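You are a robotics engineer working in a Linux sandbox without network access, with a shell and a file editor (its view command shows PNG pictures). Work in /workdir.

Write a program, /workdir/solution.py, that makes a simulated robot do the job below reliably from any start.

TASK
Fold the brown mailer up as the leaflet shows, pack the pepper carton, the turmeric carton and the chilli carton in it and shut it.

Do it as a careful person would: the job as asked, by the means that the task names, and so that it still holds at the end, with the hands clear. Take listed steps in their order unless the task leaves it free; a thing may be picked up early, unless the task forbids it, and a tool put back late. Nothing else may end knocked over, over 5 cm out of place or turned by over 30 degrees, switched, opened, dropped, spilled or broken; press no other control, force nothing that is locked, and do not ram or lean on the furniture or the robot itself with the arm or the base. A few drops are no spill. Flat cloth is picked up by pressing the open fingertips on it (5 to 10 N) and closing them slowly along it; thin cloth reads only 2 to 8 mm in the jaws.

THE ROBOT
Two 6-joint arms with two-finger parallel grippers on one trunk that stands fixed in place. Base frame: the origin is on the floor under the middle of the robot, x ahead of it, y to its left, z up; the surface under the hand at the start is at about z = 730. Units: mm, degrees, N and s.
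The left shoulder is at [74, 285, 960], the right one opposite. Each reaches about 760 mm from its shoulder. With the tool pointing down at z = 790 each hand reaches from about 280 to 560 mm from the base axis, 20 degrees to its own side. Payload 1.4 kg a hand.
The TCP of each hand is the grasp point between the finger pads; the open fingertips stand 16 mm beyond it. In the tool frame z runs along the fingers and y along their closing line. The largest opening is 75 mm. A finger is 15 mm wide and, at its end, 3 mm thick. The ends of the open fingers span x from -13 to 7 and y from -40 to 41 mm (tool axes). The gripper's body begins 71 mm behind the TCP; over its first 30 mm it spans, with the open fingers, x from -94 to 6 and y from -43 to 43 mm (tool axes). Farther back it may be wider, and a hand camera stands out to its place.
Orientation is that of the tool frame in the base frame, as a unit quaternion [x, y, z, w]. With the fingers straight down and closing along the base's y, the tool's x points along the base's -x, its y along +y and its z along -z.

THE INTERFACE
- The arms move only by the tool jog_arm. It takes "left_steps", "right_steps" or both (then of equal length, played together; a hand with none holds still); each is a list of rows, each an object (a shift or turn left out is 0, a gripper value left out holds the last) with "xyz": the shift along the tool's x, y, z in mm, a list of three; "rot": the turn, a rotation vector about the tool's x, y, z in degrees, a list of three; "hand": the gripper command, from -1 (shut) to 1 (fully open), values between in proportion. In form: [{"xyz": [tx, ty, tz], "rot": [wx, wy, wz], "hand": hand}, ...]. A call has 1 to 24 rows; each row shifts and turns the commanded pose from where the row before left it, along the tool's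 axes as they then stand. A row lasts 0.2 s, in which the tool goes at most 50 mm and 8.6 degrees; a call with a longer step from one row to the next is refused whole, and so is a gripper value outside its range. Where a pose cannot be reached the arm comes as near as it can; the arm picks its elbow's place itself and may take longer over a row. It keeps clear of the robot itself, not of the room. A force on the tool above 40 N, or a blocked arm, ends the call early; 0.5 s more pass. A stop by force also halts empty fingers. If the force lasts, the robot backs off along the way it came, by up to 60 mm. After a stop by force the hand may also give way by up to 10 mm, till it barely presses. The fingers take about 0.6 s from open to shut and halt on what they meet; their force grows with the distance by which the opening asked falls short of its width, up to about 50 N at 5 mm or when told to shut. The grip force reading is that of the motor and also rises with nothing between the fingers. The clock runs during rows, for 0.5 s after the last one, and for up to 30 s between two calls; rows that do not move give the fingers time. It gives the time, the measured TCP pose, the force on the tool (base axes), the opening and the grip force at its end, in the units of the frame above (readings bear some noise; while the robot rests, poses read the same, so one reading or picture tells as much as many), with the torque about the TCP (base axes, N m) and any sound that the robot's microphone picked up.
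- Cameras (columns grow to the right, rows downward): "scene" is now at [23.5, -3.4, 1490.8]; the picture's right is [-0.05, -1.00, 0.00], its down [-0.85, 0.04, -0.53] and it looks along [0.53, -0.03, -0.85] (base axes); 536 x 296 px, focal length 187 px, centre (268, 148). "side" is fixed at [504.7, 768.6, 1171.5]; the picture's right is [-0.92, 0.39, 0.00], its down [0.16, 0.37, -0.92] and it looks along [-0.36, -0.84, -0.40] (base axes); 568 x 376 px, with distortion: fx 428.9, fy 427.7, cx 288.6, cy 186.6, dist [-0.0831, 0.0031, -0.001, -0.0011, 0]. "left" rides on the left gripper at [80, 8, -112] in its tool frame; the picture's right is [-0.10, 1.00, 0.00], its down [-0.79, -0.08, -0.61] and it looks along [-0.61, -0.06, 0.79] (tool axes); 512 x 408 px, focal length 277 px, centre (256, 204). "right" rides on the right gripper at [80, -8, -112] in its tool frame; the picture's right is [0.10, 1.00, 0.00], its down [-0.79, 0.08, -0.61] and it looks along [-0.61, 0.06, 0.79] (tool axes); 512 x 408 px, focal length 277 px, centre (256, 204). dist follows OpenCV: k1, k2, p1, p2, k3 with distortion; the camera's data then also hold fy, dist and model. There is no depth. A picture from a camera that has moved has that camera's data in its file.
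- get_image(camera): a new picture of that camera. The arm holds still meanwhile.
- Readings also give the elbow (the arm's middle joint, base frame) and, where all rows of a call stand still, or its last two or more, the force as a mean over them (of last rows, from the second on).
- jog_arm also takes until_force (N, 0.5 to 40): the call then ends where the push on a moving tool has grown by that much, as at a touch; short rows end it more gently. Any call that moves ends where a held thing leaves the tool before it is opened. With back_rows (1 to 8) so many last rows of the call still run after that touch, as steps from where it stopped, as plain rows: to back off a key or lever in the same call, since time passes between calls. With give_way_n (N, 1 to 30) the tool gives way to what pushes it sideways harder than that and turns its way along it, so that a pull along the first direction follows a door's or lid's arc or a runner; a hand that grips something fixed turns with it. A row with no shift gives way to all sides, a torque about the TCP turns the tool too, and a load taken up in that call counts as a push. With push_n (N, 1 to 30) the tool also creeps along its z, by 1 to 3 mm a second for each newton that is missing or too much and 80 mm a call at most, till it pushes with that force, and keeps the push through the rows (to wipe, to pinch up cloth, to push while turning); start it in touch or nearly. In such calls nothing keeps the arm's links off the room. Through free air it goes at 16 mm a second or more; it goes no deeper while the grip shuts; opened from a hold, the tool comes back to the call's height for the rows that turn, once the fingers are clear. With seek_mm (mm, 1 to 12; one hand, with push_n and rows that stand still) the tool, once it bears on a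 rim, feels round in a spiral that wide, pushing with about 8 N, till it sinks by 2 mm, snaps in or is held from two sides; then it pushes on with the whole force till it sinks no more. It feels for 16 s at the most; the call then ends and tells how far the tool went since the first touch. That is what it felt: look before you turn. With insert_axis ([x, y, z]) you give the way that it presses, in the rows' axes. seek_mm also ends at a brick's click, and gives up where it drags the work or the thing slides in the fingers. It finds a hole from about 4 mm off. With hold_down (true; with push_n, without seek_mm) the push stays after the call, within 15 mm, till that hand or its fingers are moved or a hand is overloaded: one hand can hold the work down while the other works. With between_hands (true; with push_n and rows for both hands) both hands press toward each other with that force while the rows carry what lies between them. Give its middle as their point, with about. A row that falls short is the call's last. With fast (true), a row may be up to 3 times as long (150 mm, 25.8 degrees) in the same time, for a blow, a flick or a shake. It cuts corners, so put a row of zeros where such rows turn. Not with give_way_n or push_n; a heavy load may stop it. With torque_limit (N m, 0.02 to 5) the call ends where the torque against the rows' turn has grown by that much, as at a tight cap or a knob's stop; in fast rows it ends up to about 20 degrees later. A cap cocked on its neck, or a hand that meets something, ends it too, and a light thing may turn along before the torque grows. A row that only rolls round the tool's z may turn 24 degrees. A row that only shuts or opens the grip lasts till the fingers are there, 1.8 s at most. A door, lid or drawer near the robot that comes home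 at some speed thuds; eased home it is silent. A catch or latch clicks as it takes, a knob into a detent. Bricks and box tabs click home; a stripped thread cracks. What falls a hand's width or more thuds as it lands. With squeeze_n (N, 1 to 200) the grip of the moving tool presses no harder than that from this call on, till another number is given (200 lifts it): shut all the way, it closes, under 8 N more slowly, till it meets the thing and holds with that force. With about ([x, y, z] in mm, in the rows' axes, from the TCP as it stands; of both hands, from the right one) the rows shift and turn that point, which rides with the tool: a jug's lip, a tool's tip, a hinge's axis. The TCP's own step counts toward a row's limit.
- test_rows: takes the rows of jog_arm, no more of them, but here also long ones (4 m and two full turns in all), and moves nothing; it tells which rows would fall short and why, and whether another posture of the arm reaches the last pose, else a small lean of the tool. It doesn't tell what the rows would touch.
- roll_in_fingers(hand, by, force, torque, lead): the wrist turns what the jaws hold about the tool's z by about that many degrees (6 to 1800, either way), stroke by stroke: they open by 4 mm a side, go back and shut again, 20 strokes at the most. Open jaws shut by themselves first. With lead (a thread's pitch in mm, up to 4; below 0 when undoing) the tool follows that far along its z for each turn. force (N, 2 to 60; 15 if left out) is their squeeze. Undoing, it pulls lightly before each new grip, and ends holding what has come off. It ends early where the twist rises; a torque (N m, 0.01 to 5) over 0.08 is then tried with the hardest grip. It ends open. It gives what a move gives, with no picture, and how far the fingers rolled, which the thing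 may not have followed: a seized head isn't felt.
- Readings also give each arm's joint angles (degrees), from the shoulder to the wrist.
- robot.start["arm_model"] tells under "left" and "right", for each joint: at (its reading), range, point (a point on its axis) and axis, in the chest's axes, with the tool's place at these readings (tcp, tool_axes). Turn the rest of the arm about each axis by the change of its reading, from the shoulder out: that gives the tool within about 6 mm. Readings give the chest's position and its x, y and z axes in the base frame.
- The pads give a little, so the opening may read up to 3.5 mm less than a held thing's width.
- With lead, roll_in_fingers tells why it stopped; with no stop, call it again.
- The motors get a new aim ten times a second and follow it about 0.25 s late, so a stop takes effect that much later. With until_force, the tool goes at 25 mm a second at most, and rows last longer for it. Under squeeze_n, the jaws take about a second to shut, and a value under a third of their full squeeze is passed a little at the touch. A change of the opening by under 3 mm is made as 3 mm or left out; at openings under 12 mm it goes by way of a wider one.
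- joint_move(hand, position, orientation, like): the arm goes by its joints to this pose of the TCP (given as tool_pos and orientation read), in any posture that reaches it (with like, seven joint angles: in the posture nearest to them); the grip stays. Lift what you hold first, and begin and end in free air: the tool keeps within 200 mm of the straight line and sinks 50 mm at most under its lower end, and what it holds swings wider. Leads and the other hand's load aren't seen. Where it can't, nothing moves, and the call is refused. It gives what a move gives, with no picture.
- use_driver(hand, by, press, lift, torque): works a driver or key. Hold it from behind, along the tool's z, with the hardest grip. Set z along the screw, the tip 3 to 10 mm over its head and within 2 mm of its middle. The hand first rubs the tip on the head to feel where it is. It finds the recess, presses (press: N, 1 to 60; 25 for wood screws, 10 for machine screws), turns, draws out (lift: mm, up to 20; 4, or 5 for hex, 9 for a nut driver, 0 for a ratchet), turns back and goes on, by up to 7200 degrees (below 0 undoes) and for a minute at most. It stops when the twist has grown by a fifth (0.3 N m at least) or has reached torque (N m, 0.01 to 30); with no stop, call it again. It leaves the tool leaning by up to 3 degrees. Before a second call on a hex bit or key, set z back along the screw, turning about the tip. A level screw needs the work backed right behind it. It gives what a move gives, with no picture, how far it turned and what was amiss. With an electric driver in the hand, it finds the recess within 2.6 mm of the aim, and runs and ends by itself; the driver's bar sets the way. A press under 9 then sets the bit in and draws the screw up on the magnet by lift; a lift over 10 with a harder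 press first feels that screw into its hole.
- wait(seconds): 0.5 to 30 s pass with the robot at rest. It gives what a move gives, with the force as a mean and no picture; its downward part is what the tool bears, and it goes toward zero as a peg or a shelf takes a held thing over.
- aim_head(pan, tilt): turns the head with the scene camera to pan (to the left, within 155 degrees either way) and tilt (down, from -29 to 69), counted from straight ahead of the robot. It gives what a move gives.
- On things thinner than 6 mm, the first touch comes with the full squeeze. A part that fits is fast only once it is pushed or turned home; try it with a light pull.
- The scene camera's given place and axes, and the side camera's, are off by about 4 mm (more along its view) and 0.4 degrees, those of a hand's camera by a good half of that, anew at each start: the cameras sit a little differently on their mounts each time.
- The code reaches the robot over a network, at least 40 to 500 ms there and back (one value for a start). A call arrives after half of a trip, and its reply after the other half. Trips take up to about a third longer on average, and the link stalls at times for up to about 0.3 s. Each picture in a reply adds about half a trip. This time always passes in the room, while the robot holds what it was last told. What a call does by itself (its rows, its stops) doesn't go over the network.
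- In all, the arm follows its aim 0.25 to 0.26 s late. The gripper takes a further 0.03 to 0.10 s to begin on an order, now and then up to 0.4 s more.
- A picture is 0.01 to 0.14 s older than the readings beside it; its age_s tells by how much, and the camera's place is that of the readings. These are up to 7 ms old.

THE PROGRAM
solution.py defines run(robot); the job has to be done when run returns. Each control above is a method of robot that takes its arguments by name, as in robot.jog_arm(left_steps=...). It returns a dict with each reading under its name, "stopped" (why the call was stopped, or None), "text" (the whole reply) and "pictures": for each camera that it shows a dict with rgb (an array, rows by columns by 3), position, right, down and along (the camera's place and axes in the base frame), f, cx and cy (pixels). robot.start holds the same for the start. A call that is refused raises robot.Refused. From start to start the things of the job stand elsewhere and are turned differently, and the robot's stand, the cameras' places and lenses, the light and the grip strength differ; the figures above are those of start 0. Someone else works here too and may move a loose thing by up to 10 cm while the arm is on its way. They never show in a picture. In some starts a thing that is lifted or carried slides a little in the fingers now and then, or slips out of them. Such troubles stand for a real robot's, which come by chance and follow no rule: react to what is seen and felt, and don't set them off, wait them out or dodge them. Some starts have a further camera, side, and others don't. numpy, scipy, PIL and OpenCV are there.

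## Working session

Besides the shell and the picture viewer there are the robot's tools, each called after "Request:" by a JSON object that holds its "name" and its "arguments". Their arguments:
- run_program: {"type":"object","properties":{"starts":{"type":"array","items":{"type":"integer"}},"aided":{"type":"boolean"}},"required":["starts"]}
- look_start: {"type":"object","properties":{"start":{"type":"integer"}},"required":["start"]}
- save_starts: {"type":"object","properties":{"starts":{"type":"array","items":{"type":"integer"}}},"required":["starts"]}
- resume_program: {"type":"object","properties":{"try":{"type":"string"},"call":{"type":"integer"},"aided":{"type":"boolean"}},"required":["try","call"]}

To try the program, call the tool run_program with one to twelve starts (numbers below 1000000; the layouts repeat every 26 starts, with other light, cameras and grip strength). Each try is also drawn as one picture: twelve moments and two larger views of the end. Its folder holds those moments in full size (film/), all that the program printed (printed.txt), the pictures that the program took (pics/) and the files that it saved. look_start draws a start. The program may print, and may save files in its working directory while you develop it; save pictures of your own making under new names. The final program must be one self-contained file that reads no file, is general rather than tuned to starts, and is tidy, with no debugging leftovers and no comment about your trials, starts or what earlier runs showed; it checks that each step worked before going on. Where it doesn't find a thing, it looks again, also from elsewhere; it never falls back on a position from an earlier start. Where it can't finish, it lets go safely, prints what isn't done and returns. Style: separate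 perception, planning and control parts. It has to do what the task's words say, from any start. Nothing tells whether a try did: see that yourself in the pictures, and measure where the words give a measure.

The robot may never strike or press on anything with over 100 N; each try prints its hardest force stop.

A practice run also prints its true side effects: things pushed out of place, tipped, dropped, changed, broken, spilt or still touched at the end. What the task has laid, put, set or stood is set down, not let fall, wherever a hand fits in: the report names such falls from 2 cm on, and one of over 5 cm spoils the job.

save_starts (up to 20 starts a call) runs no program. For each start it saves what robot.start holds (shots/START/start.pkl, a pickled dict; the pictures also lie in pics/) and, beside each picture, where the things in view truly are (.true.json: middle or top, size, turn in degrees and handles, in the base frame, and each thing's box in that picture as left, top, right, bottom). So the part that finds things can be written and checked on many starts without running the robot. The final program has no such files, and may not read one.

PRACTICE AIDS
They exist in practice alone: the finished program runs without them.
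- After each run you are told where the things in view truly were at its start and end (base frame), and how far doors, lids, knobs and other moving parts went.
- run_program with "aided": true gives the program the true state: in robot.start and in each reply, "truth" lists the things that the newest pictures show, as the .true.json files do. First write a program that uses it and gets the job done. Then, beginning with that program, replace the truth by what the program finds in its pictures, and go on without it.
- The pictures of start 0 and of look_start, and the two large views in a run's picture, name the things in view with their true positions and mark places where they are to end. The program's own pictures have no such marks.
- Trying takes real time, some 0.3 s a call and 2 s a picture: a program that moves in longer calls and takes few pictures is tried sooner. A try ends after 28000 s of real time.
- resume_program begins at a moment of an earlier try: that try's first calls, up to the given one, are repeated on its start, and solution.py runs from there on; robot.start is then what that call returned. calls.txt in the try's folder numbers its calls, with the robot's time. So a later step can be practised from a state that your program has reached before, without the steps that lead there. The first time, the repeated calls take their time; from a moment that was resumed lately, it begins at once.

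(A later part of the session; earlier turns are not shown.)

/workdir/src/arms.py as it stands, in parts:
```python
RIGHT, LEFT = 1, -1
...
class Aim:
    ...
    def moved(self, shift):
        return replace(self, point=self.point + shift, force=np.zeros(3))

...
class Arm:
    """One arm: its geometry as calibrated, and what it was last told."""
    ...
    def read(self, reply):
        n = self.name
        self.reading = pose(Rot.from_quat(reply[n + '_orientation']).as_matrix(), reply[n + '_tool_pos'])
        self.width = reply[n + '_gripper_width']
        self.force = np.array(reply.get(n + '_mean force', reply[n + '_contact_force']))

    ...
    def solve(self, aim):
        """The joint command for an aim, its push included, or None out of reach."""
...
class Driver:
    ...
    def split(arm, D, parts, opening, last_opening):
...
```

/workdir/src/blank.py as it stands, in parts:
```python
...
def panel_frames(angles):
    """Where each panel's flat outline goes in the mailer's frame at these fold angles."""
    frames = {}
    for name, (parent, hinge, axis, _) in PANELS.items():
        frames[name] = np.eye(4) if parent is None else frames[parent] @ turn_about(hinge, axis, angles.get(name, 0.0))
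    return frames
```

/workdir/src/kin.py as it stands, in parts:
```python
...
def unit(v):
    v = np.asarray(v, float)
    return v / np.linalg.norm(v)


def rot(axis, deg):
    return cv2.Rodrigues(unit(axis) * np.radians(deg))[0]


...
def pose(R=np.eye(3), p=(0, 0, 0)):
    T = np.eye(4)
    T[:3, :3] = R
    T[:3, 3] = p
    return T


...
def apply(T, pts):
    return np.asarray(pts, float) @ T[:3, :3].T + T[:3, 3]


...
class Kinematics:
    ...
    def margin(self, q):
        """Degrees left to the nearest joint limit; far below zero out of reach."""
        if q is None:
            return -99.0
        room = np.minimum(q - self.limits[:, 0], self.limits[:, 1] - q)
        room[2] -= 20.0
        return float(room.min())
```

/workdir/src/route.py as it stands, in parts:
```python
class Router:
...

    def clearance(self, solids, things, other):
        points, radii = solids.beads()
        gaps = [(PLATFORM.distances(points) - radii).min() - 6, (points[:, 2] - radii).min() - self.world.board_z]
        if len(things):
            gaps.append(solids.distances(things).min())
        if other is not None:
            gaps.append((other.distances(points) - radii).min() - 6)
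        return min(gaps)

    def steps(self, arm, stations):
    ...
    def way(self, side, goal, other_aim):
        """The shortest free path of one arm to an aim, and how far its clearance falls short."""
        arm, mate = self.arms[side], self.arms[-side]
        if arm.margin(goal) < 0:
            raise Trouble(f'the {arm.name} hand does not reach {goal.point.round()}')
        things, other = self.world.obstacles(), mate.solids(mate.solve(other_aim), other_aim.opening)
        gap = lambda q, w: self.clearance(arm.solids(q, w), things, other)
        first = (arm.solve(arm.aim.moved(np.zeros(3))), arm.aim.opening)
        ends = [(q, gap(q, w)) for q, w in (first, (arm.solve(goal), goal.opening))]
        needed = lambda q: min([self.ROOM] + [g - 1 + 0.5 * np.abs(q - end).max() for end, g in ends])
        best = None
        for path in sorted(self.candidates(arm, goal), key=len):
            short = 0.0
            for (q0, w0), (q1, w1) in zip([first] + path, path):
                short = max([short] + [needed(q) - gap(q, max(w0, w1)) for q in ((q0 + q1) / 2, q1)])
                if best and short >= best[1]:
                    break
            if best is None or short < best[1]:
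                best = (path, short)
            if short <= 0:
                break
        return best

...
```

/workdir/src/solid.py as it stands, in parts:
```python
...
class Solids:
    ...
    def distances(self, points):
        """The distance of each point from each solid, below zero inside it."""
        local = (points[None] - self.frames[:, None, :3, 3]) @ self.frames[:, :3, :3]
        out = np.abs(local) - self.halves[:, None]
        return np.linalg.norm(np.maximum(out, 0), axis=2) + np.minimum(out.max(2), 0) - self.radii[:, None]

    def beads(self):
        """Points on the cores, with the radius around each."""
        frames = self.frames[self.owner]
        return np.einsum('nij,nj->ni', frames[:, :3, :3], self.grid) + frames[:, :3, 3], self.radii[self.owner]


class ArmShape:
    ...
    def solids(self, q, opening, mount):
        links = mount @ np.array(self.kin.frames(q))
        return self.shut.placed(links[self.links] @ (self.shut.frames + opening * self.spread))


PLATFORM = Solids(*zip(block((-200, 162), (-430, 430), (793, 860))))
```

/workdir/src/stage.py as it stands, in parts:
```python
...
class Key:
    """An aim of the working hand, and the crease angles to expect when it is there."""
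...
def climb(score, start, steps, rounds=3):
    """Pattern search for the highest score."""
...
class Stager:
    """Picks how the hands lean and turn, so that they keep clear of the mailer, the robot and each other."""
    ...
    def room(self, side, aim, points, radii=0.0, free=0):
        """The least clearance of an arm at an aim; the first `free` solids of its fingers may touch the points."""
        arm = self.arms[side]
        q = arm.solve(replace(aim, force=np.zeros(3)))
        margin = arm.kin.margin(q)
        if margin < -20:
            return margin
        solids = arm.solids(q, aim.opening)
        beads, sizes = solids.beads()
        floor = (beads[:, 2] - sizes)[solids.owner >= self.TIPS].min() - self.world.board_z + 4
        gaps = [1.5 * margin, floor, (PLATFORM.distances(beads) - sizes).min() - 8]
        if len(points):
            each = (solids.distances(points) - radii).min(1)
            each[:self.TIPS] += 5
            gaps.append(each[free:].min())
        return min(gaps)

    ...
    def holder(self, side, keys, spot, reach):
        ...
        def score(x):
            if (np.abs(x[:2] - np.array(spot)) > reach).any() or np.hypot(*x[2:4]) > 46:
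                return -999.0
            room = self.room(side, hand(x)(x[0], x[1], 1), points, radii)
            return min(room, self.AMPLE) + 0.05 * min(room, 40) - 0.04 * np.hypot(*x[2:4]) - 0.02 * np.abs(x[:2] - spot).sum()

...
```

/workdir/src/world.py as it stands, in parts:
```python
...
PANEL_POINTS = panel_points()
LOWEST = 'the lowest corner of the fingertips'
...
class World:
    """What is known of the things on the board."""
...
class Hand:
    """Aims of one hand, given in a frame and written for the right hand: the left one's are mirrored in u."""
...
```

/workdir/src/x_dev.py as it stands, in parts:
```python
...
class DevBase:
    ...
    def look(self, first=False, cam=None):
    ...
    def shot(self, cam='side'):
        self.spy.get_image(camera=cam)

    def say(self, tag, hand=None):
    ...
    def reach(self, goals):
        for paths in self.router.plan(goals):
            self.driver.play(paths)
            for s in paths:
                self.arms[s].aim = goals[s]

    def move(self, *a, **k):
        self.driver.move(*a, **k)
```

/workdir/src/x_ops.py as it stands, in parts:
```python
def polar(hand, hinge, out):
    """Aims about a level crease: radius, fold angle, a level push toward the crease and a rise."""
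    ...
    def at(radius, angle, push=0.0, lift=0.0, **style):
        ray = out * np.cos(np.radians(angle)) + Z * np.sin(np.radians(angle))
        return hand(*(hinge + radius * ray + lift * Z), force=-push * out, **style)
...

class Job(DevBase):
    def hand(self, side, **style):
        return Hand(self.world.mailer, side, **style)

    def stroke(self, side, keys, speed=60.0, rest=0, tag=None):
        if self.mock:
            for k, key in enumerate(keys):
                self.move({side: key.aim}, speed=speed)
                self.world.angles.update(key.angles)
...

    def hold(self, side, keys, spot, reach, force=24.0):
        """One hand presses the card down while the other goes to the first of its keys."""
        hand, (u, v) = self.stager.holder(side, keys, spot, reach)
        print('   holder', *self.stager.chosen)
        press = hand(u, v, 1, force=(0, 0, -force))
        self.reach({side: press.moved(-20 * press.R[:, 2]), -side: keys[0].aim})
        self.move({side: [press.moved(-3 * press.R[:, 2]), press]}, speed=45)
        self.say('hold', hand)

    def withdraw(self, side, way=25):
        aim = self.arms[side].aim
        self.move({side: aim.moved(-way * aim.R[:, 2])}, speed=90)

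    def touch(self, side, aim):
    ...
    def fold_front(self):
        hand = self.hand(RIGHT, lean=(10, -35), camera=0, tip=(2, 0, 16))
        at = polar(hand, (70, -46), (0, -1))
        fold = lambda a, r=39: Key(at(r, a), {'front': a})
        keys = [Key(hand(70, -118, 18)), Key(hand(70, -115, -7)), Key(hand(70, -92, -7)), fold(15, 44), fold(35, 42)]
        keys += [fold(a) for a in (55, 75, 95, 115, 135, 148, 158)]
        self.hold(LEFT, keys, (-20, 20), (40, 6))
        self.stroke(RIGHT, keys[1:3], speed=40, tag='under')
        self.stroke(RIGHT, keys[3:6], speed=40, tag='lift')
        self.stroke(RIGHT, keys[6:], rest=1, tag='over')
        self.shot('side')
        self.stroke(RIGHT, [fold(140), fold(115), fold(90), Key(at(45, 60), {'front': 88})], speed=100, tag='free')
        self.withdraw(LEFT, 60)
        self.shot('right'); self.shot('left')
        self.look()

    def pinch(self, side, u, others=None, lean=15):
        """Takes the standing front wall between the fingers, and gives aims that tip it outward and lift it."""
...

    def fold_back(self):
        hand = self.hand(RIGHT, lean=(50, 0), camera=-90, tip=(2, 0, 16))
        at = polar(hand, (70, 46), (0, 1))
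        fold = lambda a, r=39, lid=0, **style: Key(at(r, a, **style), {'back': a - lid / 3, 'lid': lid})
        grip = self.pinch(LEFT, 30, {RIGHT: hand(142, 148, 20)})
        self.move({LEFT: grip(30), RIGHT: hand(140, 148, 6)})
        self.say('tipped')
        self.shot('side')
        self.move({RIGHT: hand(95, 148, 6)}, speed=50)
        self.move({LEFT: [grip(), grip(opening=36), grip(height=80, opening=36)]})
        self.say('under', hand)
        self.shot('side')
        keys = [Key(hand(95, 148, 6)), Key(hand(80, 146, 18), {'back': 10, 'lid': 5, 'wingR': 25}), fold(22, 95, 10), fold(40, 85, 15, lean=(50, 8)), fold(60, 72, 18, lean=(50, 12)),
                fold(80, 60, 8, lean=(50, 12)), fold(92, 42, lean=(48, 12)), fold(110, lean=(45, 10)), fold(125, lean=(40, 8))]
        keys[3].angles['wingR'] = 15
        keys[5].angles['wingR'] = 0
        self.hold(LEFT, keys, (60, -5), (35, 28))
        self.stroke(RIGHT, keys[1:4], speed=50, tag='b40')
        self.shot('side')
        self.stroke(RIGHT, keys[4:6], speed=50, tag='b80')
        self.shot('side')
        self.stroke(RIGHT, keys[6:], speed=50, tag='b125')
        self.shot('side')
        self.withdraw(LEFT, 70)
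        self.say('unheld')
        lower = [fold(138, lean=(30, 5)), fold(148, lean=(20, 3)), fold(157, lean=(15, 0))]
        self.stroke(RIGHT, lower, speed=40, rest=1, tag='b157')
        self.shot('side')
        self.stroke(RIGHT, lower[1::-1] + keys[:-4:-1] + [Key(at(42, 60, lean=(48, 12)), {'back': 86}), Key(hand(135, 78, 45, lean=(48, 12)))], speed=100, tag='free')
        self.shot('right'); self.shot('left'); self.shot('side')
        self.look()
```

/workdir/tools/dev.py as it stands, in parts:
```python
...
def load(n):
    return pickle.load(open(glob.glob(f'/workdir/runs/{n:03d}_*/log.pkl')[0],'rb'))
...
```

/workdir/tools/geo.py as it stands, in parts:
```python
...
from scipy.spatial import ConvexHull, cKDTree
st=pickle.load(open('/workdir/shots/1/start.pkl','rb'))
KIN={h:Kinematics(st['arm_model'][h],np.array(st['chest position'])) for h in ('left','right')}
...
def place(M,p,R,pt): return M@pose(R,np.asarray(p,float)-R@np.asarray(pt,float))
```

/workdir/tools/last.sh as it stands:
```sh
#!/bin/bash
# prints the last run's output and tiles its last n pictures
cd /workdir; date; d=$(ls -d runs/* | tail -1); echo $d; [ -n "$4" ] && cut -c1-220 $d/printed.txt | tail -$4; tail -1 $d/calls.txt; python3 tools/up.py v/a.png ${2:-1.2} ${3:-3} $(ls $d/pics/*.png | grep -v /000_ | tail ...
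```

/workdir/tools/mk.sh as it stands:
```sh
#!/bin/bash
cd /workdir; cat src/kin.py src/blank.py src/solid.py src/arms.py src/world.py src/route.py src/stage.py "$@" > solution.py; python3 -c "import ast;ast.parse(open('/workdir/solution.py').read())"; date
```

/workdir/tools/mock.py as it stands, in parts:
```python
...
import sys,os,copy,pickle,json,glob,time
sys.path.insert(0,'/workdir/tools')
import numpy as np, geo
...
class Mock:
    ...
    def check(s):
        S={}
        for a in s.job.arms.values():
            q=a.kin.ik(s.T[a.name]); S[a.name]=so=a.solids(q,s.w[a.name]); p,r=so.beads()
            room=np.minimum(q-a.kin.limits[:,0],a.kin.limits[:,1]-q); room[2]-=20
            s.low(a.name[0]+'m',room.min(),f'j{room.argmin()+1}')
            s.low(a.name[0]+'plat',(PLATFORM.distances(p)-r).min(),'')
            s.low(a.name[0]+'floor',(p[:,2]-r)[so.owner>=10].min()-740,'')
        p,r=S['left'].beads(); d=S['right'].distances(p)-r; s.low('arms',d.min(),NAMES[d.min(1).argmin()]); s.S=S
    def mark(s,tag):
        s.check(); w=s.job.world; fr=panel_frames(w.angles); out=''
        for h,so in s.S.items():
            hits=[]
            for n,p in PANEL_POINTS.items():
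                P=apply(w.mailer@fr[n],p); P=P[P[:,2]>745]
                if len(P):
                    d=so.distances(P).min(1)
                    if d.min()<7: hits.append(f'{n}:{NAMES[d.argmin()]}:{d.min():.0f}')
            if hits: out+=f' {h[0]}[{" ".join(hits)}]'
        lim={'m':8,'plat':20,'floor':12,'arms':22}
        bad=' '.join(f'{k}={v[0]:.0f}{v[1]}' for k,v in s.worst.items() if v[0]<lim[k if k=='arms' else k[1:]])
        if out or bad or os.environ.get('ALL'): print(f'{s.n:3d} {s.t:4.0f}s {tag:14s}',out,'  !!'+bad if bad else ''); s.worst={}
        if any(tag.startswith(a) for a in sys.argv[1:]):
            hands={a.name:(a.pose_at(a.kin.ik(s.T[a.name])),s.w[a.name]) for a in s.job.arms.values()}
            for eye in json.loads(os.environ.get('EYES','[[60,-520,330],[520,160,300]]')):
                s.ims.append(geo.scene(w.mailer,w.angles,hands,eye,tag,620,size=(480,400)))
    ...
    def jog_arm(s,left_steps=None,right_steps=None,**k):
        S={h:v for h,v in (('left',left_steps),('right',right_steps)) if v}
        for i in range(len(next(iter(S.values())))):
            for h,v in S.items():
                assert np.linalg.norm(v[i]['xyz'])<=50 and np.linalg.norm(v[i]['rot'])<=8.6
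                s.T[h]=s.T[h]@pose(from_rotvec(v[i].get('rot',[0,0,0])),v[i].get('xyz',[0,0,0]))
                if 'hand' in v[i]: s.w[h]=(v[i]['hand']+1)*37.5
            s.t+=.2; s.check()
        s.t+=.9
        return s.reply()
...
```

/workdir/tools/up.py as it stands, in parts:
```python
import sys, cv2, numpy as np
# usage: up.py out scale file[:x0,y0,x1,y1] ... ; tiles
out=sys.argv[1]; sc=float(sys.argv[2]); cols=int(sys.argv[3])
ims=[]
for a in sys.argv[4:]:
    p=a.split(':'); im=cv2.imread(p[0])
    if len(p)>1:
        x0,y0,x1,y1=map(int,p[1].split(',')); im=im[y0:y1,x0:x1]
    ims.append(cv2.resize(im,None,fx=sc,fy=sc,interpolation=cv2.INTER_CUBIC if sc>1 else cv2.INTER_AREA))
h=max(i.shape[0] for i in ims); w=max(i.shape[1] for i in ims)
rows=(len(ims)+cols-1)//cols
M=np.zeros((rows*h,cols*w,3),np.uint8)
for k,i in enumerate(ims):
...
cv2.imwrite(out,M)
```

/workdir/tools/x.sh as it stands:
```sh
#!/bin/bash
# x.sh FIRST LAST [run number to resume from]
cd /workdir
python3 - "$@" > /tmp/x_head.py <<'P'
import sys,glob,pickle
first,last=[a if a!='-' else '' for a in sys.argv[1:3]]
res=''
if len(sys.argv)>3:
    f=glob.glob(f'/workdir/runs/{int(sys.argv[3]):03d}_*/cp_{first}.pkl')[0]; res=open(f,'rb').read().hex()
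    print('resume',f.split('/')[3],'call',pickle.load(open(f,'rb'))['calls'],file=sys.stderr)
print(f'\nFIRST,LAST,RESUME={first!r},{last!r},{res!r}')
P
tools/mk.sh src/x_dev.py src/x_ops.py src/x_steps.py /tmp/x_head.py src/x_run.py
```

```bash
cd /workdir; cat > tools/opt.py <<'E'
# offline helper: clearance breakdown and style search at the three work places
import sys,pickle,itertools; sys.path.insert(0,'/workdir/tools')
import numpy as np
src=''.join(open(f'/workdir/src/{n}.py').read() for n in 'kin blank solid arms world route stage'.split())
s=open('/workdir/src/x_ops.py').read(); src+=s[:s.index('class Job')]
exec(compile(src,'core','exec'))
np.set_printoptions(suppress=True,precision=1,linewidth=170)
START=pickle.load(open('/workdir/shots/1/start.pkl','rb'))
ARMS={s:Arm(s,START) for s in (RIGHT,LEFT)}
W=World(); ST=Stager(ARMS,W)
PLACES=[pose(rot(Z,-90),[x,y,741]) for x,y in ((368,-52),(380,8),(415,44))]
NAMES=[f'f{i}' for i in range(6) for s in 'ab']+['body','motor','cam','rod','j5','l4','j4','fore']
def gaps(side,aim,M,angles,touch=(),free=2,other=None):
    arm=ARMS[side]; q=arm.solve(replace(aim,force=np.zeros(3)))
    if q is None: return {'reach':-99}
    room=np.minimum(q-arm.kin.limits[:,0],arm.kin.limits[:,1]-q); room[2]-=20
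    so=arm.solids(q,aim.opening); p,r=so.beads()
    g={f'j{room.argmin()+1}':1.5*room.min(),'plat':(PLATFORM.distances(p)-r).min()-8,'floor':(p[:,2]-r)[so.owner>=6].min()-740+4}
    fr=panel_frames(angles)
    for n,P in PANEL_POINTS.items():
        P=apply(M@fr[n],P); P=P[P[:,2]>745]
        if len(P):
            d=so.distances(P).min(1); d[:6]+=5
            if n in touch: d[:free]=99
            g[f'{n}:{NAMES[d.argmin()]}']=d.min()
    if other is not None:
        o=ARMS[-side]; qo=o.solve(replace(other,force=np.zeros(3)))
        g['arms']=-99 if qo is None else (o.solids(qo,other.opening).distances(p)-r).min()-10
    return g
def worst(items):
    out=[]
    for tag,g in items:
        out+=[(v,f'{tag}/{k}') for k,v in g.items()]
    out.sort(); return out
def tune(fn,seeds,steps,bonus=lambda x:0,places=PLACES,show=4,cap=20):
    def all_(x): return worst([(f'p{i}.{t}',g) for i,M in enumerate(places) for t,g in fn(x,M)])
    def score(x):
        v=np.minimum([w[0] for w in all_(x)[:12]],cap)
        return -4*np.log(np.exp(-v/4).sum())+bonus(x)
    res=sorted([climb(score,s,steps) for s in sorted(map(np.array,seeds),key=score)[-3:]],key=lambda r:-r[1])
    for x,v in res: print(np.round(x,0),f'{v:.1f}',' '.join(f'{n}={g:.0f}' for g,n in all_(x)[:show]))
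    return res[0][0]
def show(fn,x,places=PLACES,n=8):
    print(x,' '.join(f'{t}={g:.0f}' for g,t in worst([(f'p{i}.{t}',g) for i,M in enumerate(places) for t,g in fn(np.array(x,float),M)])[:n]))
E
cat > /tmp/t1.py <<'E'
exec(open('/workdir/tools/opt.py').read())
def front(x,M):
    h=Hand(M,RIGHT,x[:2],x[2],(2,0,16))
    return [(i,gaps(RIGHT,h(70,v,z),M,{})) for i,(v,z) in enumerate(((-112,15),(-110,-7)))]
for lv in (-10,-15,-20,-25):
    print(lv); tune(lambda x,M:front(np.array([x[0],lv,x[1]]),M),[(10,0),(25,30),(0,-30)],[6,10],lambda x:-0.05*abs(x[1])-0.05*abs(x[0]))
E
python3 /tmp/t1.py; python3 - <<'E'
import pickle,sys
s=pickle.load(open('/workdir/runs/014_start1/cp_front.pkl','rb'))
for k,v in s['arms'].items(): print(k,v[0][:3,3],v[1]['point'])
E
```

```text
-10
[0. 0.] 10.1 p0.0/plat=24 p0.1/plat=26 p0.1/j3=30 p0.0/j3=31
[-0.  0.] 10.0 p0.0/plat=24 p0.1/plat=26 p0.1/j3=30 p0.0/j3=31
[1. 0.] 10.0 p0.0/plat=24 p0.1/plat=26 p0.1/j3=28 p0.0/j3=29
-15
[-0.  0.] 9.0 p0.0/plat=15 p0.1/plat=17 p0.1/j3=26 p0.0/j3=26
[-0.  0.] 9.0 p0.0/plat=15 p0.1/plat=17 p0.1/j3=26 p0.0/j3=26
[  0. -20.] 8.7 p0.0/plat=17 p0.1/plat=19 p0.1/j3=27 p0.0/j3=28
-20
[  0. -18.] 4.5 p0.0/plat=8 p0.1/plat=10 p1.0/plat=20 p1.1/plat=22
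[ -0. -18.] 4.4 p0.0/plat=8 p0.1/plat=10 p1.0/plat=20 p1.1/plat=22
[ -2. -18.] 4.4 p0.0/plat=8 p0.1/plat=10 p1.0/plat=20 p1.1/plat=22
-25
[  0. -18.] -2.7 p0.0/plat=1 p0.1/plat=2 p1.0/plat=13 p1.1/plat=14
[ -2. -15.] -2.9 p0.0/plat=0 p0.1/plat=2 p1.0/plat=12 p1.1/plat=14
[ -2. -15.] -2.9 p0.0/plat=0 p0.1/plat=2 p1.0/plat=12 p1.1/plat=14
1 [380.36308703 -75.29180136 785.22568418] [373.30507778 -89.67034078 766.        ]
-1 [405.92677484 111.73672826 782.76778263] [407.09492222 123.67034078 766.        ]
```

```bash
cd /workdir; python3 - <<'E'
s=open('src/x_ops.py').read()
s=s.replace("hand = self.hand(RIGHT, lean=(10, -35), camera=0, tip=(2, 0, 16))","hand = self.hand(RIGHT, lean=(5, -16), camera=0, tip=(2, 0, 16))")
s=s.replace("keys = [Key(hand(70, -118, 18)), Key(hand(70, -115, -7)), Key(hand(70, -92, -7)), fold(15, 44), fold(35, 42)]","keys = [Key(hand(70, -114, 18)), Key(hand(70, -112, -9)), Key(hand(70, -87, -8)), fold(10), fold(32)]")
open('src/x_ops.py','w').write(s)
E
tools/x.sh front back 14; cat > /tmp/dbg.py <<'E'
import re
s=open('/workdir/tools/mock.py').read()
s=s.replace("s.t+=.2; s.check()","s.t+=.2; s.check(); print(s.n,i,list(S),{h:s.T[h][:3,3].round() for h in s.T},s.worst['arms'])")
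exec(s)
E
python3 /tmp/dbg.py | head -50
```

```text
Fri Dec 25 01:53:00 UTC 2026
== front
   holder [-20.  24.  29.  28. -29.] 17.587069812952628
0 0 ['left', 'right'] {'left': array([407., 112., 810.]), 'right': array([369., -70., 784.])} (np.float64(50.600770210839684), 'j5')
0 1 ['left', 'right'] {'left': array([406., 112., 837.]), 'right': array([357., -66., 783.])} (np.float64(37.22115891847163), 'j5')
0 2 ['left', 'right'] {'left': array([413.,  93., 829.]), 'right': array([346., -62., 783.])} (np.float64(33.967113358749955), 'j5')
0 3 ['left', 'right'] {'left': array([419.,  74., 821.]), 'right': array([335., -59., 782.])} (np.float64(33.967113358749955), 'j5')
0 4 ['left', 'right'] {'left': array([422.,  57., 812.]), 'right': array([325., -56., 782.])} (np.float64(33.967113358749955), 'j5')
0 5 ['left', 'right'] {'left': array([424.,  40., 802.]), 'right': array([315., -54., 781.])} (np.float64(33.967113358749955), 'j5')
0 6 ['left', 'right'] {'left': array([424.,  25., 793.]), 'right': array([305., -52., 781.])} (np.float64(33.967113358749955), 'j5')
0 7 ['left', 'right'] {'left': array([423.,  11., 784.]), 'right': array([295., -50., 781.])} (np.float64(33.967113358749955), 'j5')
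0 8 ['left', 'right'] {'left': array([419.,  -1., 775.]), 'right': array([285., -48., 781.])} (np.float64(33.967113358749955), 'j5')
0 9 ['left', 'right'] {'left': array([419.,  -1., 775.]), 'right': array([276., -47., 782.])} (np.float64(33.967113358749955), 'j5')
0 10 ['left', 'right'] {'left': array([419.,  -1., 775.]), 'right': array([267., -46., 782.])} (np.float64(33.967113358749955), 'j5')
1 0 ['left'] {'left': array([416.,  -5., 768.]), 'right': array([267., -46., 782.])} (np.float64(33.967113358749955), 'j5')
1 1 ['left'] {'left': array([412., -10., 762.]), 'right': array([267., -46., 782.])} (np.float64(33.967113358749955), 'j5')
1 2 ['left'] {'left': array([416.,  -6., 750.]), 'right': array([267., -46., 782.])} (np.float64(33.967113358749955), 'j5')
1 3 ['left'] {'left': array([421.,  -3., 737.]), 'right': array([267., -46., 782.])} (np.float64(33.967113358749955), 'j5')
1 4 ['left'] {'left': array([425.,   1., 725.]), 'right': array([267., -46., 782.])} (np.float64(33.967113358749955), 'j5')
2 0 ['right'] {'left': array([425.,   1., 725.]), 'right': array([267., -45., 776.])} (np.float64(33.967113358749955), 'j5')
2 1 ['right'] {'left': array([425.,   1., 725.]), 'right': array([268., -45., 769.])} (np.float64(33.967113358749955), 'j5')
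2 2 ['right'] {'left': array([425.,   1., 725.]), 'right': array([268., -45., 762.])} (np.float64(33.967113358749955), 'j5')
2 3 ['right'] {'left': array([425.,   1., 725.]), 'right': array([268., -45., 755.])} (np.float64(33.967113358749955), 'j5')
3 0 ['right'] {'left': array([425.,   1., 725.]), 'right': array([275., -44., 756.])} (np.float64(33.967113358749955), 'j5')
3 1 ['right'] {'left': array([425.,   1., 725.]), 'right': array([281., -44., 756.])} (np.float64(33.967113358749955), 'j5')
3 2 ['right'] {'left': array([425.,   1., 725.]), 'right': array([287., -44., 756.])} (np.float64(33.967113358749955), 'j5')
3 3 ['right'] {'left': array([425.,   1., 725.]), 'right': array([294., -44., 756.])} (np.float64(33.967113358749955), 'j5')
4 0 ['right'] {'left': array([425.,   1., 725.]), 'right': array([295., -44., 763.])} (np.float64(33.967113358749955), 'j5')
4 1 ['right'] {'left': array([425.,   1., 725.]), 'right': array([297., -44., 771.])} (np.float64(33.967113358749955), 'j5')
  5    9s lift.0          r[front:f0:1] 
5 0 ['right'] {'left': array([425.,   1., 725.]), 'right': array([299., -45., 778.])} (np.float64(71.49287287441314), 'j5')
5 1 ['right'] {'left': array([425.,   1., 725.]), 'right': array([302., -45., 785.])} (np.float64(67.7947856081856), 'j5')
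  6    9s lift.1          r[front:f0:1] 
6 0 ['right'] {'left': array([425.,   1., 725.]), 'right': array([308., -45., 790.])} (np.float64(63.29882325985895), 'j5')
6 1 ['right'] {'left': array([425.,   1., 725.]), 'right': array([313., -45., 796.])} (np.float64(59.22041738878089), 'j5')
  7   10s lift.2          r[front:f0:0] 
7 0 ['right'] {'left': array([425.,   1., 725.]), 'right': array([319., -45., 799.])} (np.float64(55.74715924224539), 'j5')
7 1 ['right'] {'left': array([425.,   1., 725.]), 'right': array([326., -44., 802.])} (np.float64(51.775454587247154), 'j5')
  8   11s over.0          r[front:f0:-0] 
8 0 ['right'] {'left': array([425.,   1., 725.]), 'right': array([332., -44., 802.])} (np.float64(47.49711953661682), 'j5')
8 1 ['right'] {'left': array([425.,   1., 725.]), 'right': array([339., -44., 803.])} (np.float64(43.588837580810804), 'j5')
  9   11s over.1          r[front:f0:1] 
9 0 ['right'] {'left': array([425.,   1., 725.]), 'right': array([346., -44., 801.])} (np.float64(40.419246590153364), 'j5')
9 1 ['right'] {'left': array([425.,   1., 725.]), 'right': array([352., -43., 799.])} (np.float64(37.69642392467023), 'j5')
 10   12s over.2          r[front:f0:1] 
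10 0 ['right'] {'left': array([425.,   1., 725.]), 'right': array([358., -43., 795.])} (np.float64(35.07310876138001), 'j5')
10 1 ['right'] {'left': array([425.,   1., 725.]), 'right': array([363., -43., 791.])} (np.float64(31.98304229566007), 'j5')
 11   12s over.3          r[front:f0:1] 
11 0 ['right'] {'left': array([425.,   1., 725.]), 'right': array([369., -42., 784.])} (np.float64(29.950035476636614), 'j5')
 12   12s over.4          r[front:f0:1] 
12 0 ['right'] {'left': array([425.,   1., 725.]), 'right': array([372., -42., 778.])} (np.float64(29.747692600794878), 'j5')resume 014_start1 call 4
```

```bash
cd /workdir; sed -i 's/def hold(self, side, keys, spot, reach, force=24.0)/def hold(self, side, keys, spot, reach, force=20.0)/' src/x_ops.py; tools/x.sh front back 14; time python3 tools/mock.py b125.2 b40.1 b157.2 over.6
```

```text
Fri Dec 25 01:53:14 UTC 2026
== front
   holder [-20.  24.  29.  28. -29.] 17.587069812952628
  5    9s lift.0          r[front:f0:1] 
  6    9s lift.1          r[front:f0:1] 
  7   10s lift.2          r[front:f0:0] 
  8   11s over.0          r[front:f0:-0] 
  9   11s over.1          r[front:f0:1] 
 10   12s over.2          r[front:f0:1] 
 11   12s over.3          r[front:f0:1] 
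 12   12s over.4          r[front:f0:1] 
 13   12s over.5          r[front:f0:1] 
 15   14s free.0          r[front:f0:1] 
 16   14s free.1          r[front:f0:1] 
 17   14s free.2          r[front:f0:-1] 
TROUBLE the left hand does not reach [429.  19. 779.]
time 14resume 014_start1 call 4

real	0m1.973s
user	0m1.819s
sys	0m0.338s
```

```bash
cd /workdir; python3 - <<'E'
s=open('src/x_ops.py').read()
s=s.replace("""        aim = self.arms[side].aim
        self.move({side: aim.moved(-way * aim.R[:, 2])}, speed=90)
""","""        arm = self.arms[side]
        back = -arm.aim.R[:, 2]
        aims = [arm.aim.moved(part * way * unit(d)) for part in (1, 0.6, 0.3) for d in (back, back + Z, Z)]
        self.move({side: next((aim for aim in aims if arm.margin(aim) > 1), aims[-1])}, speed=120)
""")
open('src/x_ops.py','w').write(s)
s=open('src/stage.py').read()
s=s.replace("""            room = self.room(side, hand(x)(x[0], x[1], 1), points, radii)
""","""            aim = hand(x)(x[0], x[1], 1)
            room = min(self.room(side, aim, points, radii), 2 * self.arms[side].margin(aim.moved(-30 * aim.R[:, 2])))
""")
open('src/stage.py','w').write(s)
E
tools/x.sh front back 14; time python3 tools/mock.py b125.2 b40.1 b157.2 over.6
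```

```text
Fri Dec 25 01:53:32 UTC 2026
== front
   holder [-20.  24.  33.  24. -44.] 17.57556049904507
  5   10s lift.0          r[front:f0:1] 
  6   10s lift.1          r[front:f0:1] 
  7   11s lift.2          r[front:f0:0] 
  8   12s over.0          r[front:f0:-0] 
  9   12s over.1          r[front:f0:1] 
 10   13s over.2          r[front:f0:1] 
 11   13s over.3          r[front:f0:1] 
 12   13s over.4          r[front:f0:1] 
 13   13s over.5          r[front:f0:1] 
 15   15s free.0          r[front:f0:1] 
 16   15s free.1          r[front:f0:1] 
 17   15s free.2          r[front:f0:-1] 
== back
 24   26s pinched         l[front:f2:-2]   !!arms=-27j5
 25   28s tipped          l[front:f0:7] 
TROUBLE no room to hold the mailer down
time 33resume 014_start1 call 4

real	0m4.434s
user	0m3.893s
sys	0m0.735s
```

```bash
cd /workdir; python3 - <<'E'
s=open('src/route.py').read()
s=s.replace("""    def clearance(self, solids, things, other):
        points, radii = solids.beads()
        gaps = [(PLATFORM.distances(points) - radii).min() - 6, (points[:, 2] - radii).min() - self.world.board_z]
        if len(things):
            gaps.append(solids.distances(things).min())
        if other is not None:
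            gaps.append((other.distances(points) - radii).min() - 6)
        return min(gaps)
""","""    def clearance(self, solids, things, other):
        \"\"\"How far an arm is from the board and the things on it, and from the rest of the robot.\"\"\"
        points, radii = solids.beads()
        room = min((points[:, 2] - radii).min() - self.world.board_z, solids.distances(things).min(initial=99))
        return np.array([room, min((part.distances(points) - radii).min() for part in (PLATFORM, other)) - 6])
""")
s=s.replace("""        ends = [(q, gap(q, w)) for q, w in (first, (arm.solve(goal), goal.opening))]
        needed = lambda q: min([self.ROOM] + [g - 1 + 0.5 * np.abs(q - end).max() for end, g in ends])
""","""        last = (arm.solve(goal), goal.opening)
        ends = [(first[0], gap(*first)), (last[0], np.maximum(gap(*last), [-99, 8]))]
        needed = lambda q: np.minimum(self.ROOM, np.minimum(*[g - 1 + 0.5 * np.abs(q - end).max() for end, g in ends]))
""")
s=s.replace("[needed(q) - gap(q, max(w0, w1)) for q in","[max(needed(q) - gap(q, max(w0, w1))) for q in")
open('src/route.py','w').write(s)
E
cat > /tmp/t1.py <<'E'
exec(open('/workdir/tools/opt.py').read())
def holder(x,M,top):
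    if x[0]>78 or x[1]>40 or x[1]<-40: return [('b',{'bound':-99})]
    a=Hand(M,LEFT,x[2:4],x[4],LOWEST)(x[0],x[1],1)
    return [(b,gaps(LEFT,a,M,{'front':88,'back':b,'lid':l,'fearL':-30,'fearR':-30})) for b,l in ((0,0),(60,20),(85,10),(top-15,0),(top,0))]
for top in (100,112,125):
    print(top); tune(lambda x,M:holder(x,M,top),[(u,v,lu,lv,c) for u in (70,) for v in (-20,10) for lu,lv in ((45,0),(40,-25),(20,-40),(50,-15)) for c in range(-150,80,30)],[6,8,6,8,16],lambda x:0.05*x[1],places=PLACES[1:2])
E
time python3 /tmp/t1.py
```

```text
100
[  78.  -10.   46.  -25. -116.] 9.1 p0.100/wingL:body=18 p0.100/bearL:f4=18 p0.0/floor=20 p0.100/floor=20
[  78.    0.   40.  -27. -130.] 8.6 p0.100/bearL:f3=16 p0.100/wingL:body=17 p0.0/j3=19 p0.100/j3=19
[ 78.  14.  48. -25.   0.] 4.7 p0.100/wingL:body=12 p0.0/fearL:body=14 p0.100/fearL:body=14 p0.60/fearL:body=14
112
[  78.  -14.   48.  -25. -118.] 7.1 p0.112/wingL:body=14 p0.112/bearL:f3=17 p0.0/j3=18 p0.112/j3=18
[  78.  -14.   49.  -25. -116.] 7.1 p0.112/wingL:body=15 p0.112/bearL:f3=16 p0.0/floor=18 p0.112/floor=18
[  78.  -18.   50.  -23. -112.] 7.0 p0.112/wingL:body=14 p0.112/bearL:f4=17 p0.0/floor=18 p0.112/floor=18
125
[  78.  -14.   50.  -29. -120.] 3.5 p0.125/wingL:body=10 p0.125/bearL:f3=14 p0.0/j3=14 p0.110/j3=14
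[  78.  -14.   50.  -29. -120.] 3.5 p0.125/wingL:body=10 p0.125/bearL:f3=14 p0.0/j3=14 p0.110/j3=14
[  78.   10.   43.  -25. -146.] -6.4 p0.125/bearL:f3=-2 p0.125/wingL:body=-2 p0.110/wingL:body=4 p0.0/floor=5
real	0m7.051s
user	0m7.209s
sys	0m0.020s
```

```bash
cd /workdir; cat > /tmp/t1.py <<'E'
exec(open('/workdir/tools/opt.py').read())
def holder(x,M,top,box):
    if not(box[0]<=x[0]<=box[1] and box[2]<=x[1]<=box[3]): return [('b',{'bound':-99})]
    a=Hand(M,LEFT,x[2:4],x[4],LOWEST)(x[0],x[1],1)
    return [(b,gaps(LEFT,a,M,{'front':88,'back':b,'lid':l,'fearL':-30,'fearR':-30})) for b,l in top]
L=((45,0),(40,-25),(20,-40),(50,-15),(25,-15))
for top in (((60,20),(80,10),(90,0)),((60,20),(85,10),(100,0))):
    print(top); tune(lambda x,M:holder(x,M,top,(0,42,-8,30)),[(40,v,lu,lv,c) for v in (-5,) for lu,lv in L for c in range(-150,80,30)],[6,8,6,8,16],lambda x:0.1*x[1])
top=[(b,0) for b in (90,120,135,150,160)]
print(top); tune(lambda x,M:holder(x,M,top,(90,180,-35,35)),[(u,v,lu,lv,c) for u in (110,135) for v in (-15,) for lu,lv in L for c in range(-150,80,30)],[6,8,6,8,16],lambda x:-0.05*x[0])
def work(x,M):
    h=Hand(M,RIGHT,x[:2],x[2],(2,0,16)); at=polar(h,(74,46),(0,1))
    out=[('entry',gaps(RIGHT,h(140,148,6),M,{})),('in',gaps(RIGHT,h(95,148,6),M,{}))]
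    for a,r,l,w in ((22,95,10,25),(40,85,15,25),(60,72,18,15),(80,60,8,5),(95,42,0,0)):
        out.append((a,gaps(RIGHT,at(r,a),M,{'front':88,'back':a-l/3-3,'lid':l,'wingR':w},('lid','wingR','back'),8)))
    return out
tune(work,[(lu,lv,c) for lu in (40,50) for lv in (-10,0,10) for c in range(-150,80,30)],[6,8,16],show=8)
E
time python3 /tmp/t1.py
```

```text
((60, 20), (80, 10), (90, 0))
[ 34.   5.  18. -15.   4.] 6.5 p2.90/tuck:j5=12 p2.60/front:f4=16 p2.80/front:f4=16 p2.90/front:f4=16
[42. -7. 48.  0. 16.] 1.4 p0.90/wingL:body=10 p2.90/wingL:body=10 p1.90/wingL:body=10 p2.60/fearL:body=13
[40.  3. 50. -2. 26.] 0.9 p2.90/wingL:body=8 p0.90/wingL:body=8 p1.90/wingL:body=8 p2.60/front:f4=12
((60, 20), (85, 10), (100, 0))
[ 14.   3.  24. -19.   4.] -0.5 p2.100/tuck:j5=4 p1.100/tuck:j5=9 p2.100/front:f5=10 p2.60/front:f5=10
[ 42.  -3.  40. -15.   0.] -3.2 p1.100/tuck:j5=6 p2.100/tuck:j5=6 p2.100/fearL:body=7 p2.60/fearL:body=7
[42. -5. 51.  0. 30.] -7.4 p2.100/wingL:body=-0 p1.100/wingL:body=-0 p0.100/wingL:body=-0 p2.100/front:f4=5
[(90, 0), (120, 0), (135, 0), (150, 0), (160, 0)]
[126. -15.  45.   0. -90.] 3.7 p2.160/bearL:f1=20 p0.160/bearL:f1=20 p1.160/bearL:f1=20 p1.135/bearL:f2=21
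[130. -15.  50. -15. -60.] 3.5 p1.120/wingL:f4=20 p2.120/wingL:f4=20 p0.120/wingL:f4=20 p2.120/floor=21
[132. -15.  50. -15. -90.] 3.5 p0.160/bearL:f0=20 p2.160/bearL:f0=20 p1.160/bearL:f0=20 p2.120/floor=21
[  8. -44.   2.] 3.6 p0.95/bearR:f0=9 p1.95/bearR:f0=9 p2.95/bearR:f0=9 p0.80/bearR:f0=15 p1.80/bearR:f0=15 p2.80/bearR:f0=15 p0.95/j3=20 p0.95/front:body=20
[ 52. -26.  38.] -2.6 p0.95/j3=4 p0.95/wingR:f4=6 p1.95/wingR:f4=6 p2.95/wingR:f4=6 p0.95/bearR:f0=6 p1.95/bearR:f0=6 p2.95/bearR:f0=6 p0.80/j3=9
[ 48. -28. -90.] -13.0 p2.80/wingR:f4=-5 p1.80/wingR:f4=-5 p0.80/wingR:f4=-5 p0.95/wingR:f5=-5 p2.95/wingR:f5=-5 p1.95/wingR:f5=-5 p0.60/wingR:f4=-1 p1.60/wingR:f4=-1
real	0m20.122s
user	0m20.187s
sys	0m0.060s
```

```bash
cd /workdir; python3 - <<'E'
s=open('src/x_ops.py').read()
i=s.index('    def hold('); j=s.index('    def withdraw')
s=s[:i]+'''    def press(self, hand, u, v, others=None, force=20.0):
        """One hand presses the card down, while the other may go to its place."""
        press = hand(u, v, 1, force=(0, 0, -force), tip=LOWEST)
        self.reach({hand.side: press.moved(-20 * press.R[:, 2]), **(others or {})})
        self.move({hand.side: [press.moved(-3 * press.R[:, 2]), press]}, speed=45)
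        self.say('hold', hand)

'''+s[j:]
s=s.replace("self.hold(LEFT, keys, (-20, 20), (40, 6))","self.press(self.hand(LEFT, lean=(30, 15), camera=-44), -10, 24, {RIGHT: keys[0].aim})")
s=s[:s.index('    def fold_back')]+'''    def fold_back(self):
        hand = self.hand(RIGHT, lean=(50, 0), camera=-90, tip=(2, 0, 16))
        at = polar(hand, (72, 46), (0, 1))
        fold = lambda a, r=39, lid=0, wing=0, **style: Key(at(r, a, **style), {'back': a - lid / 3, 'lid': lid, 'wingR': wing})
        grip = self.pinch(LEFT, 40, {RIGHT: hand(142, 148, 20)})
        self.move({LEFT: grip(30), RIGHT: hand(140, 148, 6)})
        self.say('tipped')
        self.shot('side')
        self.move({RIGHT: hand(100, 148, 6)}, speed=50)
        self.move({LEFT: [grip(), grip(opening=36), grip(height=80, opening=36)]})
        self.say('under', hand)
        self.shot('side')
        self.press(self.hand(LEFT, lean=(18, -15), camera=4), 34, 5)
        self.stroke(RIGHT, [fold(12, 100, 5, 25), fold(25, 95, 10, 30), fold(42, 85, 15, 30, lean=(50, 8))], speed=50, tag='b40')
        self.shot('side')
        self.stroke(RIGHT, [fold(60, 70, 18, 20, lean=(50, 12)), fold(72, 55, 8, 5, lean=(50, 14))], speed=50, tag='b72')
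        self.stroke(RIGHT, [fold(78, 42, lean=(48, 14)), fold(88, lean=(48, 14))], speed=50, tag='b88')
        self.shot('side')
        self.stroke(RIGHT, [fold(62, lean=(48, 14))], speed=50, tag='b62')
        self.press(self.hand(LEFT, lean=(45, 0), camera=-90), 128, -15)
        self.stroke(RIGHT, [fold(90, lean=(48, 14)), fold(110, lean=(42, 10)), fold(125, lean=(35, 8))], speed=50, tag='b125')
        self.shot('side')
        self.stroke(RIGHT, [fold(138, lean=(28, 5)), fold(148, lean=(20, 3)), fold(157, lean=(15, 0))], speed=40, rest=1, tag='b157')
        self.shot('side')
        self.stroke(RIGHT, [fold(138, lean=(28, 5)), fold(110, lean=(42, 10)), fold(85, lean=(48, 14)), Key(at(42, 60, lean=(48, 14)), {'back': 86}), Key(hand(135, 78, 45, lean=(48, 14)))], speed=100, tag='free')
        self.withdraw(LEFT, 50)
        self.shot('right'); self.shot('left'); self.shot('side')
        self.look()
'''
open('src/x_ops.py','w').write(s)
E
tools/x.sh front back 14; time python3 tools/mock.py b125.2 b40.1 b157.2 over.6
```

```text
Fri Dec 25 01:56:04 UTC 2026
== front
  5   10s lift.0          r[front:f0:1] 
  6   10s lift.1          r[front:f0:1] 
  7   11s lift.2          r[front:f0:0] 
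  8   12s over.0          r[front:f0:-0] 
  9   12s over.1          r[front:f0:1] 
 10   13s over.2          r[front:f0:1] 
 11   13s over.3          r[front:f0:1] 
 12   13s over.4          r[front:f0:1] 
 13   13s over.5          r[front:f0:1] 
 15   15s free.0          r[front:f0:1] 
 16   15s free.1          r[front:f0:1] 
 17   15s free.2          r[front:f0:-1] 
== back
 24   28s pinched         l[front:f2:-2] 
 25   29s tipped          l[front:f0:7] 
 31   39s hold            l[front:f4:-6] 
 32   40s b40.0           r[lid:f0:-1 wingR:f2:-4] l[front:f4:-6] 
 33   41s b40.1           r[lid:f0:-2 wingR:f2:-3] l[front:f4:-6] 
 34   42s b40.2           r[lid:f0:-1 wingR:f4:-3] l[front:f4:-6] 
 36   43s b72.0           r[lid:f0:-2 wingR:f2:-2] l[front:f4:-6] 
 37   44s b72.1           r[back:f0:0 lid:f0:-1 bearR:f0:7 wingR:f2:-2] l[front:f4:-6] 
 38   45s b88.0           r[back:f0:-2 lid:f0:-0 bearR:f1:-2 wingR:f2:-3] l[front:f4:-6] 
 39   45s b88.1           r[back:f1:-2 lid:f1:2 bearR:f1:-1 wingR:f1:-1] l[front:f4:-6] 
 41   46s b62.0           r[back:f1:-2 lid:f0:2 bearR:f1:-2 wingR:body:-9] l[front:f4:-6] 
 43   53s hold            r[back:f1:-2 lid:f0:2 bearR:f1:-2 wingR:body:-9] 
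 44   54s b125.0          r[back:f1:-1 lid:f1:2 bearR:f1:-1 wingR:f1:0] 
 45   54s b125.1          r[back:f0:-0 lid:f0:2 bearR:f1:1 wingR:f1:3] 
 46   55s b125.2          r[back:f0:-1 lid:f0:4 bearR:f0:3 wingR:f0:6] 
 48   56s b157.0          r[back:f0:-2 lid:f0:5 bearR:f0:5] 
 49   57s b157.1          r[back:f0:-1 lid:f0:6 bearR:f0:6] 
 50   57s b157.2          r[back:f0:-1 lid:f0:7 bearR:f0:6] 
 52   58s free.0          r[back:f0:-2 lid:f0:5 bearR:f0:5] 
 53   59s free.1          r[back:f0:-0 lid:f0:2 bearR:f1:1 wingR:f1:3] 
 54   59s free.2          r[back:f1:-2 lid:f1:2 bearR:f1:-2 wingR:f1:-1] 
time 62resume 014_start1 call 4

real	0m4.164s
user	0m4.234s
sys	0m0.092s
```

```bash
cd /workdir; sed -i 's/\[fold(62, lean=(48, 14))\], speed=50, tag=.b62./[fold(72, lean=(48, 16))], speed=50, tag="b72"/' src/x_ops.py; tools/x.sh front back 14
```

```text
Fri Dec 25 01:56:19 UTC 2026resume 014_start1 call 4
```

Request:
{"name": "resume_program", "arguments": {"try": "014_start1", "call": 4, "aided": true}}

```text
start 1: the program ran to its end; ended at 81 s after 38 calls; force stops 0; side effects: none; picture: runs/017_start1/film.png
truly, at the start (base frame, mm): brown mailer middle [401.0, 5.0, 741.0], turned -45.0 degrees; pepper carton middle [256.0, 248.0, 748.0], turned -132.0 degrees; brown mailer inside top [404.0, 8.0, 742.0], turned -45.0 degrees; turmeric carton middle [552.0, -187.0, 748.0], turned -11.0 degrees; chilli carton middle [677.0, -146.0, 748.0], turned -64.0 degrees; brown mailer front wall middle [350.0, -46.0, 741.0], turned to 0.0 degrees (shut 90.0, open 0.0); brown mailer right front ear middle [424.0, -117.0, 741.0], turned to -0.0 degrees (shut 90.0, open 0.0); brown mailer left inner wall middle [282.0, 124.0, 741.0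], turned to -0.0 degrees (shut 90.0, open 0.0); brown mailer left wall top middle [302.0, 104.0, 741.0], turned to -0.0 degrees (shut 90.0, open 0.0); brown mailer left outer wall middle [322.0, 84.0, 741.0], turned to 0.0 degrees (shut 90.0, open 0.0); brown mailer left back ear middle [378.0, 128.0, 741.0], turned to 0.0 degrees (shut 90.0, open 0.0); brown mailer left front ear middle [278.0, 28.0, 741.0], turned to -0.0 degrees (shut 90.0, open 0.0); brown mailer left lid wing middle [434.0, 175.0, 741.0], turned to 0.0 degrees (shut 90.0, open 0.0); brown mailer right outer wall middle [480.0, -74.0, 741.0], turned to 0.0 degrees (shut 90.0, open 0.0); brown mailer right wall top middle [500.0, -94.0, 741.0], turned to -0.0 degrees (shut 90.0, open 0.0); brown mailer back wall middle [452.0, 56.0, 741.0], turned to -0.0 degrees (shut 90.0, open 0.0)
truly, at the end (base frame, mm): brown mailer middle [382.0, 17.0, 741.0], turned -87.0 degrees; pepper carton middle [256.0, 248.0, 748.0], turned -132.0 degrees; brown mailer inside top [386.0, 17.0, 742.0], turned -87.0 degrees; turmeric carton middle [552.0, -187.0, 748.0], turned -11.0 degrees; chilli carton middle [677.0, -146.0, 748.0], turned -64.0 degrees; brown mailer left inner wall middle [373.0, 185.0, 742.0], turned to -0.0 degrees (shut 90.0, open 0.0); brown mailer left wall top middle [375.0, 157.0, 741.0], turned to 1.3 degrees (shut 90.0, open 0.0); brown mailer right back ear middle [458.0, -82.0, 741.0], turned to 0.1 degrees (shut 90.0, open 0.0); brown mailer left outer wall middle [376.0, 129.0, 741.0], turned to -0.0 degrees (shut 90.0, open 0.0); brown mailer left front ear middle [323.0, 117.0, 764.0], turned to -6.5 degrees (shut 90.0, open 0.0); brown mailer right lid wing middle [531.0,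 -72.0, 741.0], turned to 0.0 degrees (shut 90.0, open 0.0); brown mailer right wall top middle [390.0, -123.0, 741.0], turned to 0.3 degrees (shut 90.0, open 0.0); brown mailer right inner wall middle [391.0, -151.0, 741.0], turned to 0.0 degrees (shut 90.0, open 0.0); brown mailer right outer wall middle [388.0, -95.0, 741.0], turned to 0.1 degrees (shut 90.0, open 0.0); brown mailer left back ear middle [447.0, 124.0, 741.0], turned to 0.2 degrees (shut 90.0, open 0.0); brown mailer right front ear middle [335.0, -89.0, 764.0], turned to -6.5 degrees (shut 90.0, open 0.0)
truly, parts that move: brown mailer front wall turns from 90 (shut) to 0 (open) degrees: 0 at the start, 0 to 146.9 on the way, 77.3 at the end; brown mailer right front ear turns from 90 (shut) to 0 (open) degrees: -0 at the start, -18.9 to 0.1 on the way, -6.5 at the end; brown mailer left inner wall turns from 90 (shut) to 0 (open) degrees: -0 at the start, -0 to -0 on the way, -0 at the end; brown mailer left wall top turns from 90 (shut) to 0 (open) degrees: -0 at the start, -0 to 1.4 on the way, 1.3 at the end; brown mailer left outer wall turns from 90 (shut) to 0 (open) degrees: 0 at the start, -0.1 to 0.3 on the way, -0 at the end; brown mailer left back ear turns from 90 (shut) to 0 (open) degrees: 0 at the start, 0 to 0.2 on the way, 0.2 at the end; brown mailer left front ear turns from 90 (shut) to 0 (open) degrees: -0 at the start, -6.5 to 0.1 on the way, -6.5 at the end; brown mailer left lid wing turns from 90 (shut) to 0 (open) degrees: 0 at the start, 0 to 0.1 on the way, 0.1 at the end
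== checkpoint front 4
#2 17s hold M384,14,-87  |l [-4.  24.2 -3.8] F[ 3.  2. 21.]
#3 19s under M384,14,-87  |r [ 71.7 -97.5  -9.8] F[ 2. -7.  6.]
#4 22s lift M384,14,-87 front=42 |r [ 71.4 -84.5  26.1] F[-3. -5. -2.]
#5 24s over M384,14,-87 front=147 fearR=-16 |r [ 73.8 -20.1  16.7] F[-1. -6. 12.]
#7 27s free M384,14,-87 front=77 fearR=-6 |r [ 71.6 -69.5  37.9] F[-2.  3. -1.]
== checkpoint back 14
#13 42s pinched M381,14,-87 front=90 fearL=-6 |l [ 39.1 -46.1  36.8] F[-1.  1.  0.]
#14 44s tipped M381,14,-87 front=60
#17 49s under M385,15,-86 front=77 |r [102.6 147.7   5.1] F[ 0. -3. -0.]
#20 54s hold M385,15,-86  |l [38.2 -2.  -2.2] F[ 3. -5. 27.]
#21 57s b40 M385,15,-86  |r [ 74.  109.1  56.1] F[ 2. -7.  2.]
#23 59s b72 M385,15,-86  |r [73.7 62.5 50.3] F[ 1.  2. -1.]
#24 61s b88 M385,15,-86  |r [72.8 47.2 38.2] F[-1.  6. -2.]
#26 62s b72 M385,15,-87  |r [72.3 58.7 37.2] F[-0. -5.  2.]
#28 69s hold M385,15,-87 topL=1 |l [132.6 -15.6  -3.4] F[ 7.  2. 21.]
#29 71s b125 M385,15,-86  |r [72.1 22.3 30.7] F[ 1. -2. -2.]
#31 74s b157 M385,14,-86  |r [73.2  7.3 14.6] F[-1.  3. -1.]
#33 78s free M385,13,-86  |r [135.   79.3  46.9] F[-0. -6.  2.]
== checkpoint end 41
```

```bash
cd /workdir; tools/last.sh 12 1.0 3; ls runs/017_start1/pics
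```

```text
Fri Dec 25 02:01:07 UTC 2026
runs/017_start1
42 81.1 s get_image
013_side.json
013_side.png
017_right.json
017_right.png
018_left.json
018_left.png
025_side.json
025_side.png
029_side.json
029_side.png
034_side.json
034_side.png
038_side.json
038_side.png
044_side.json
044_side.png
047_side.json
047_side.png
051_right.json
051_right.png
052_left.json
052_left.png
053_side.json
053_side.png
054_side.json
054_side.png
```

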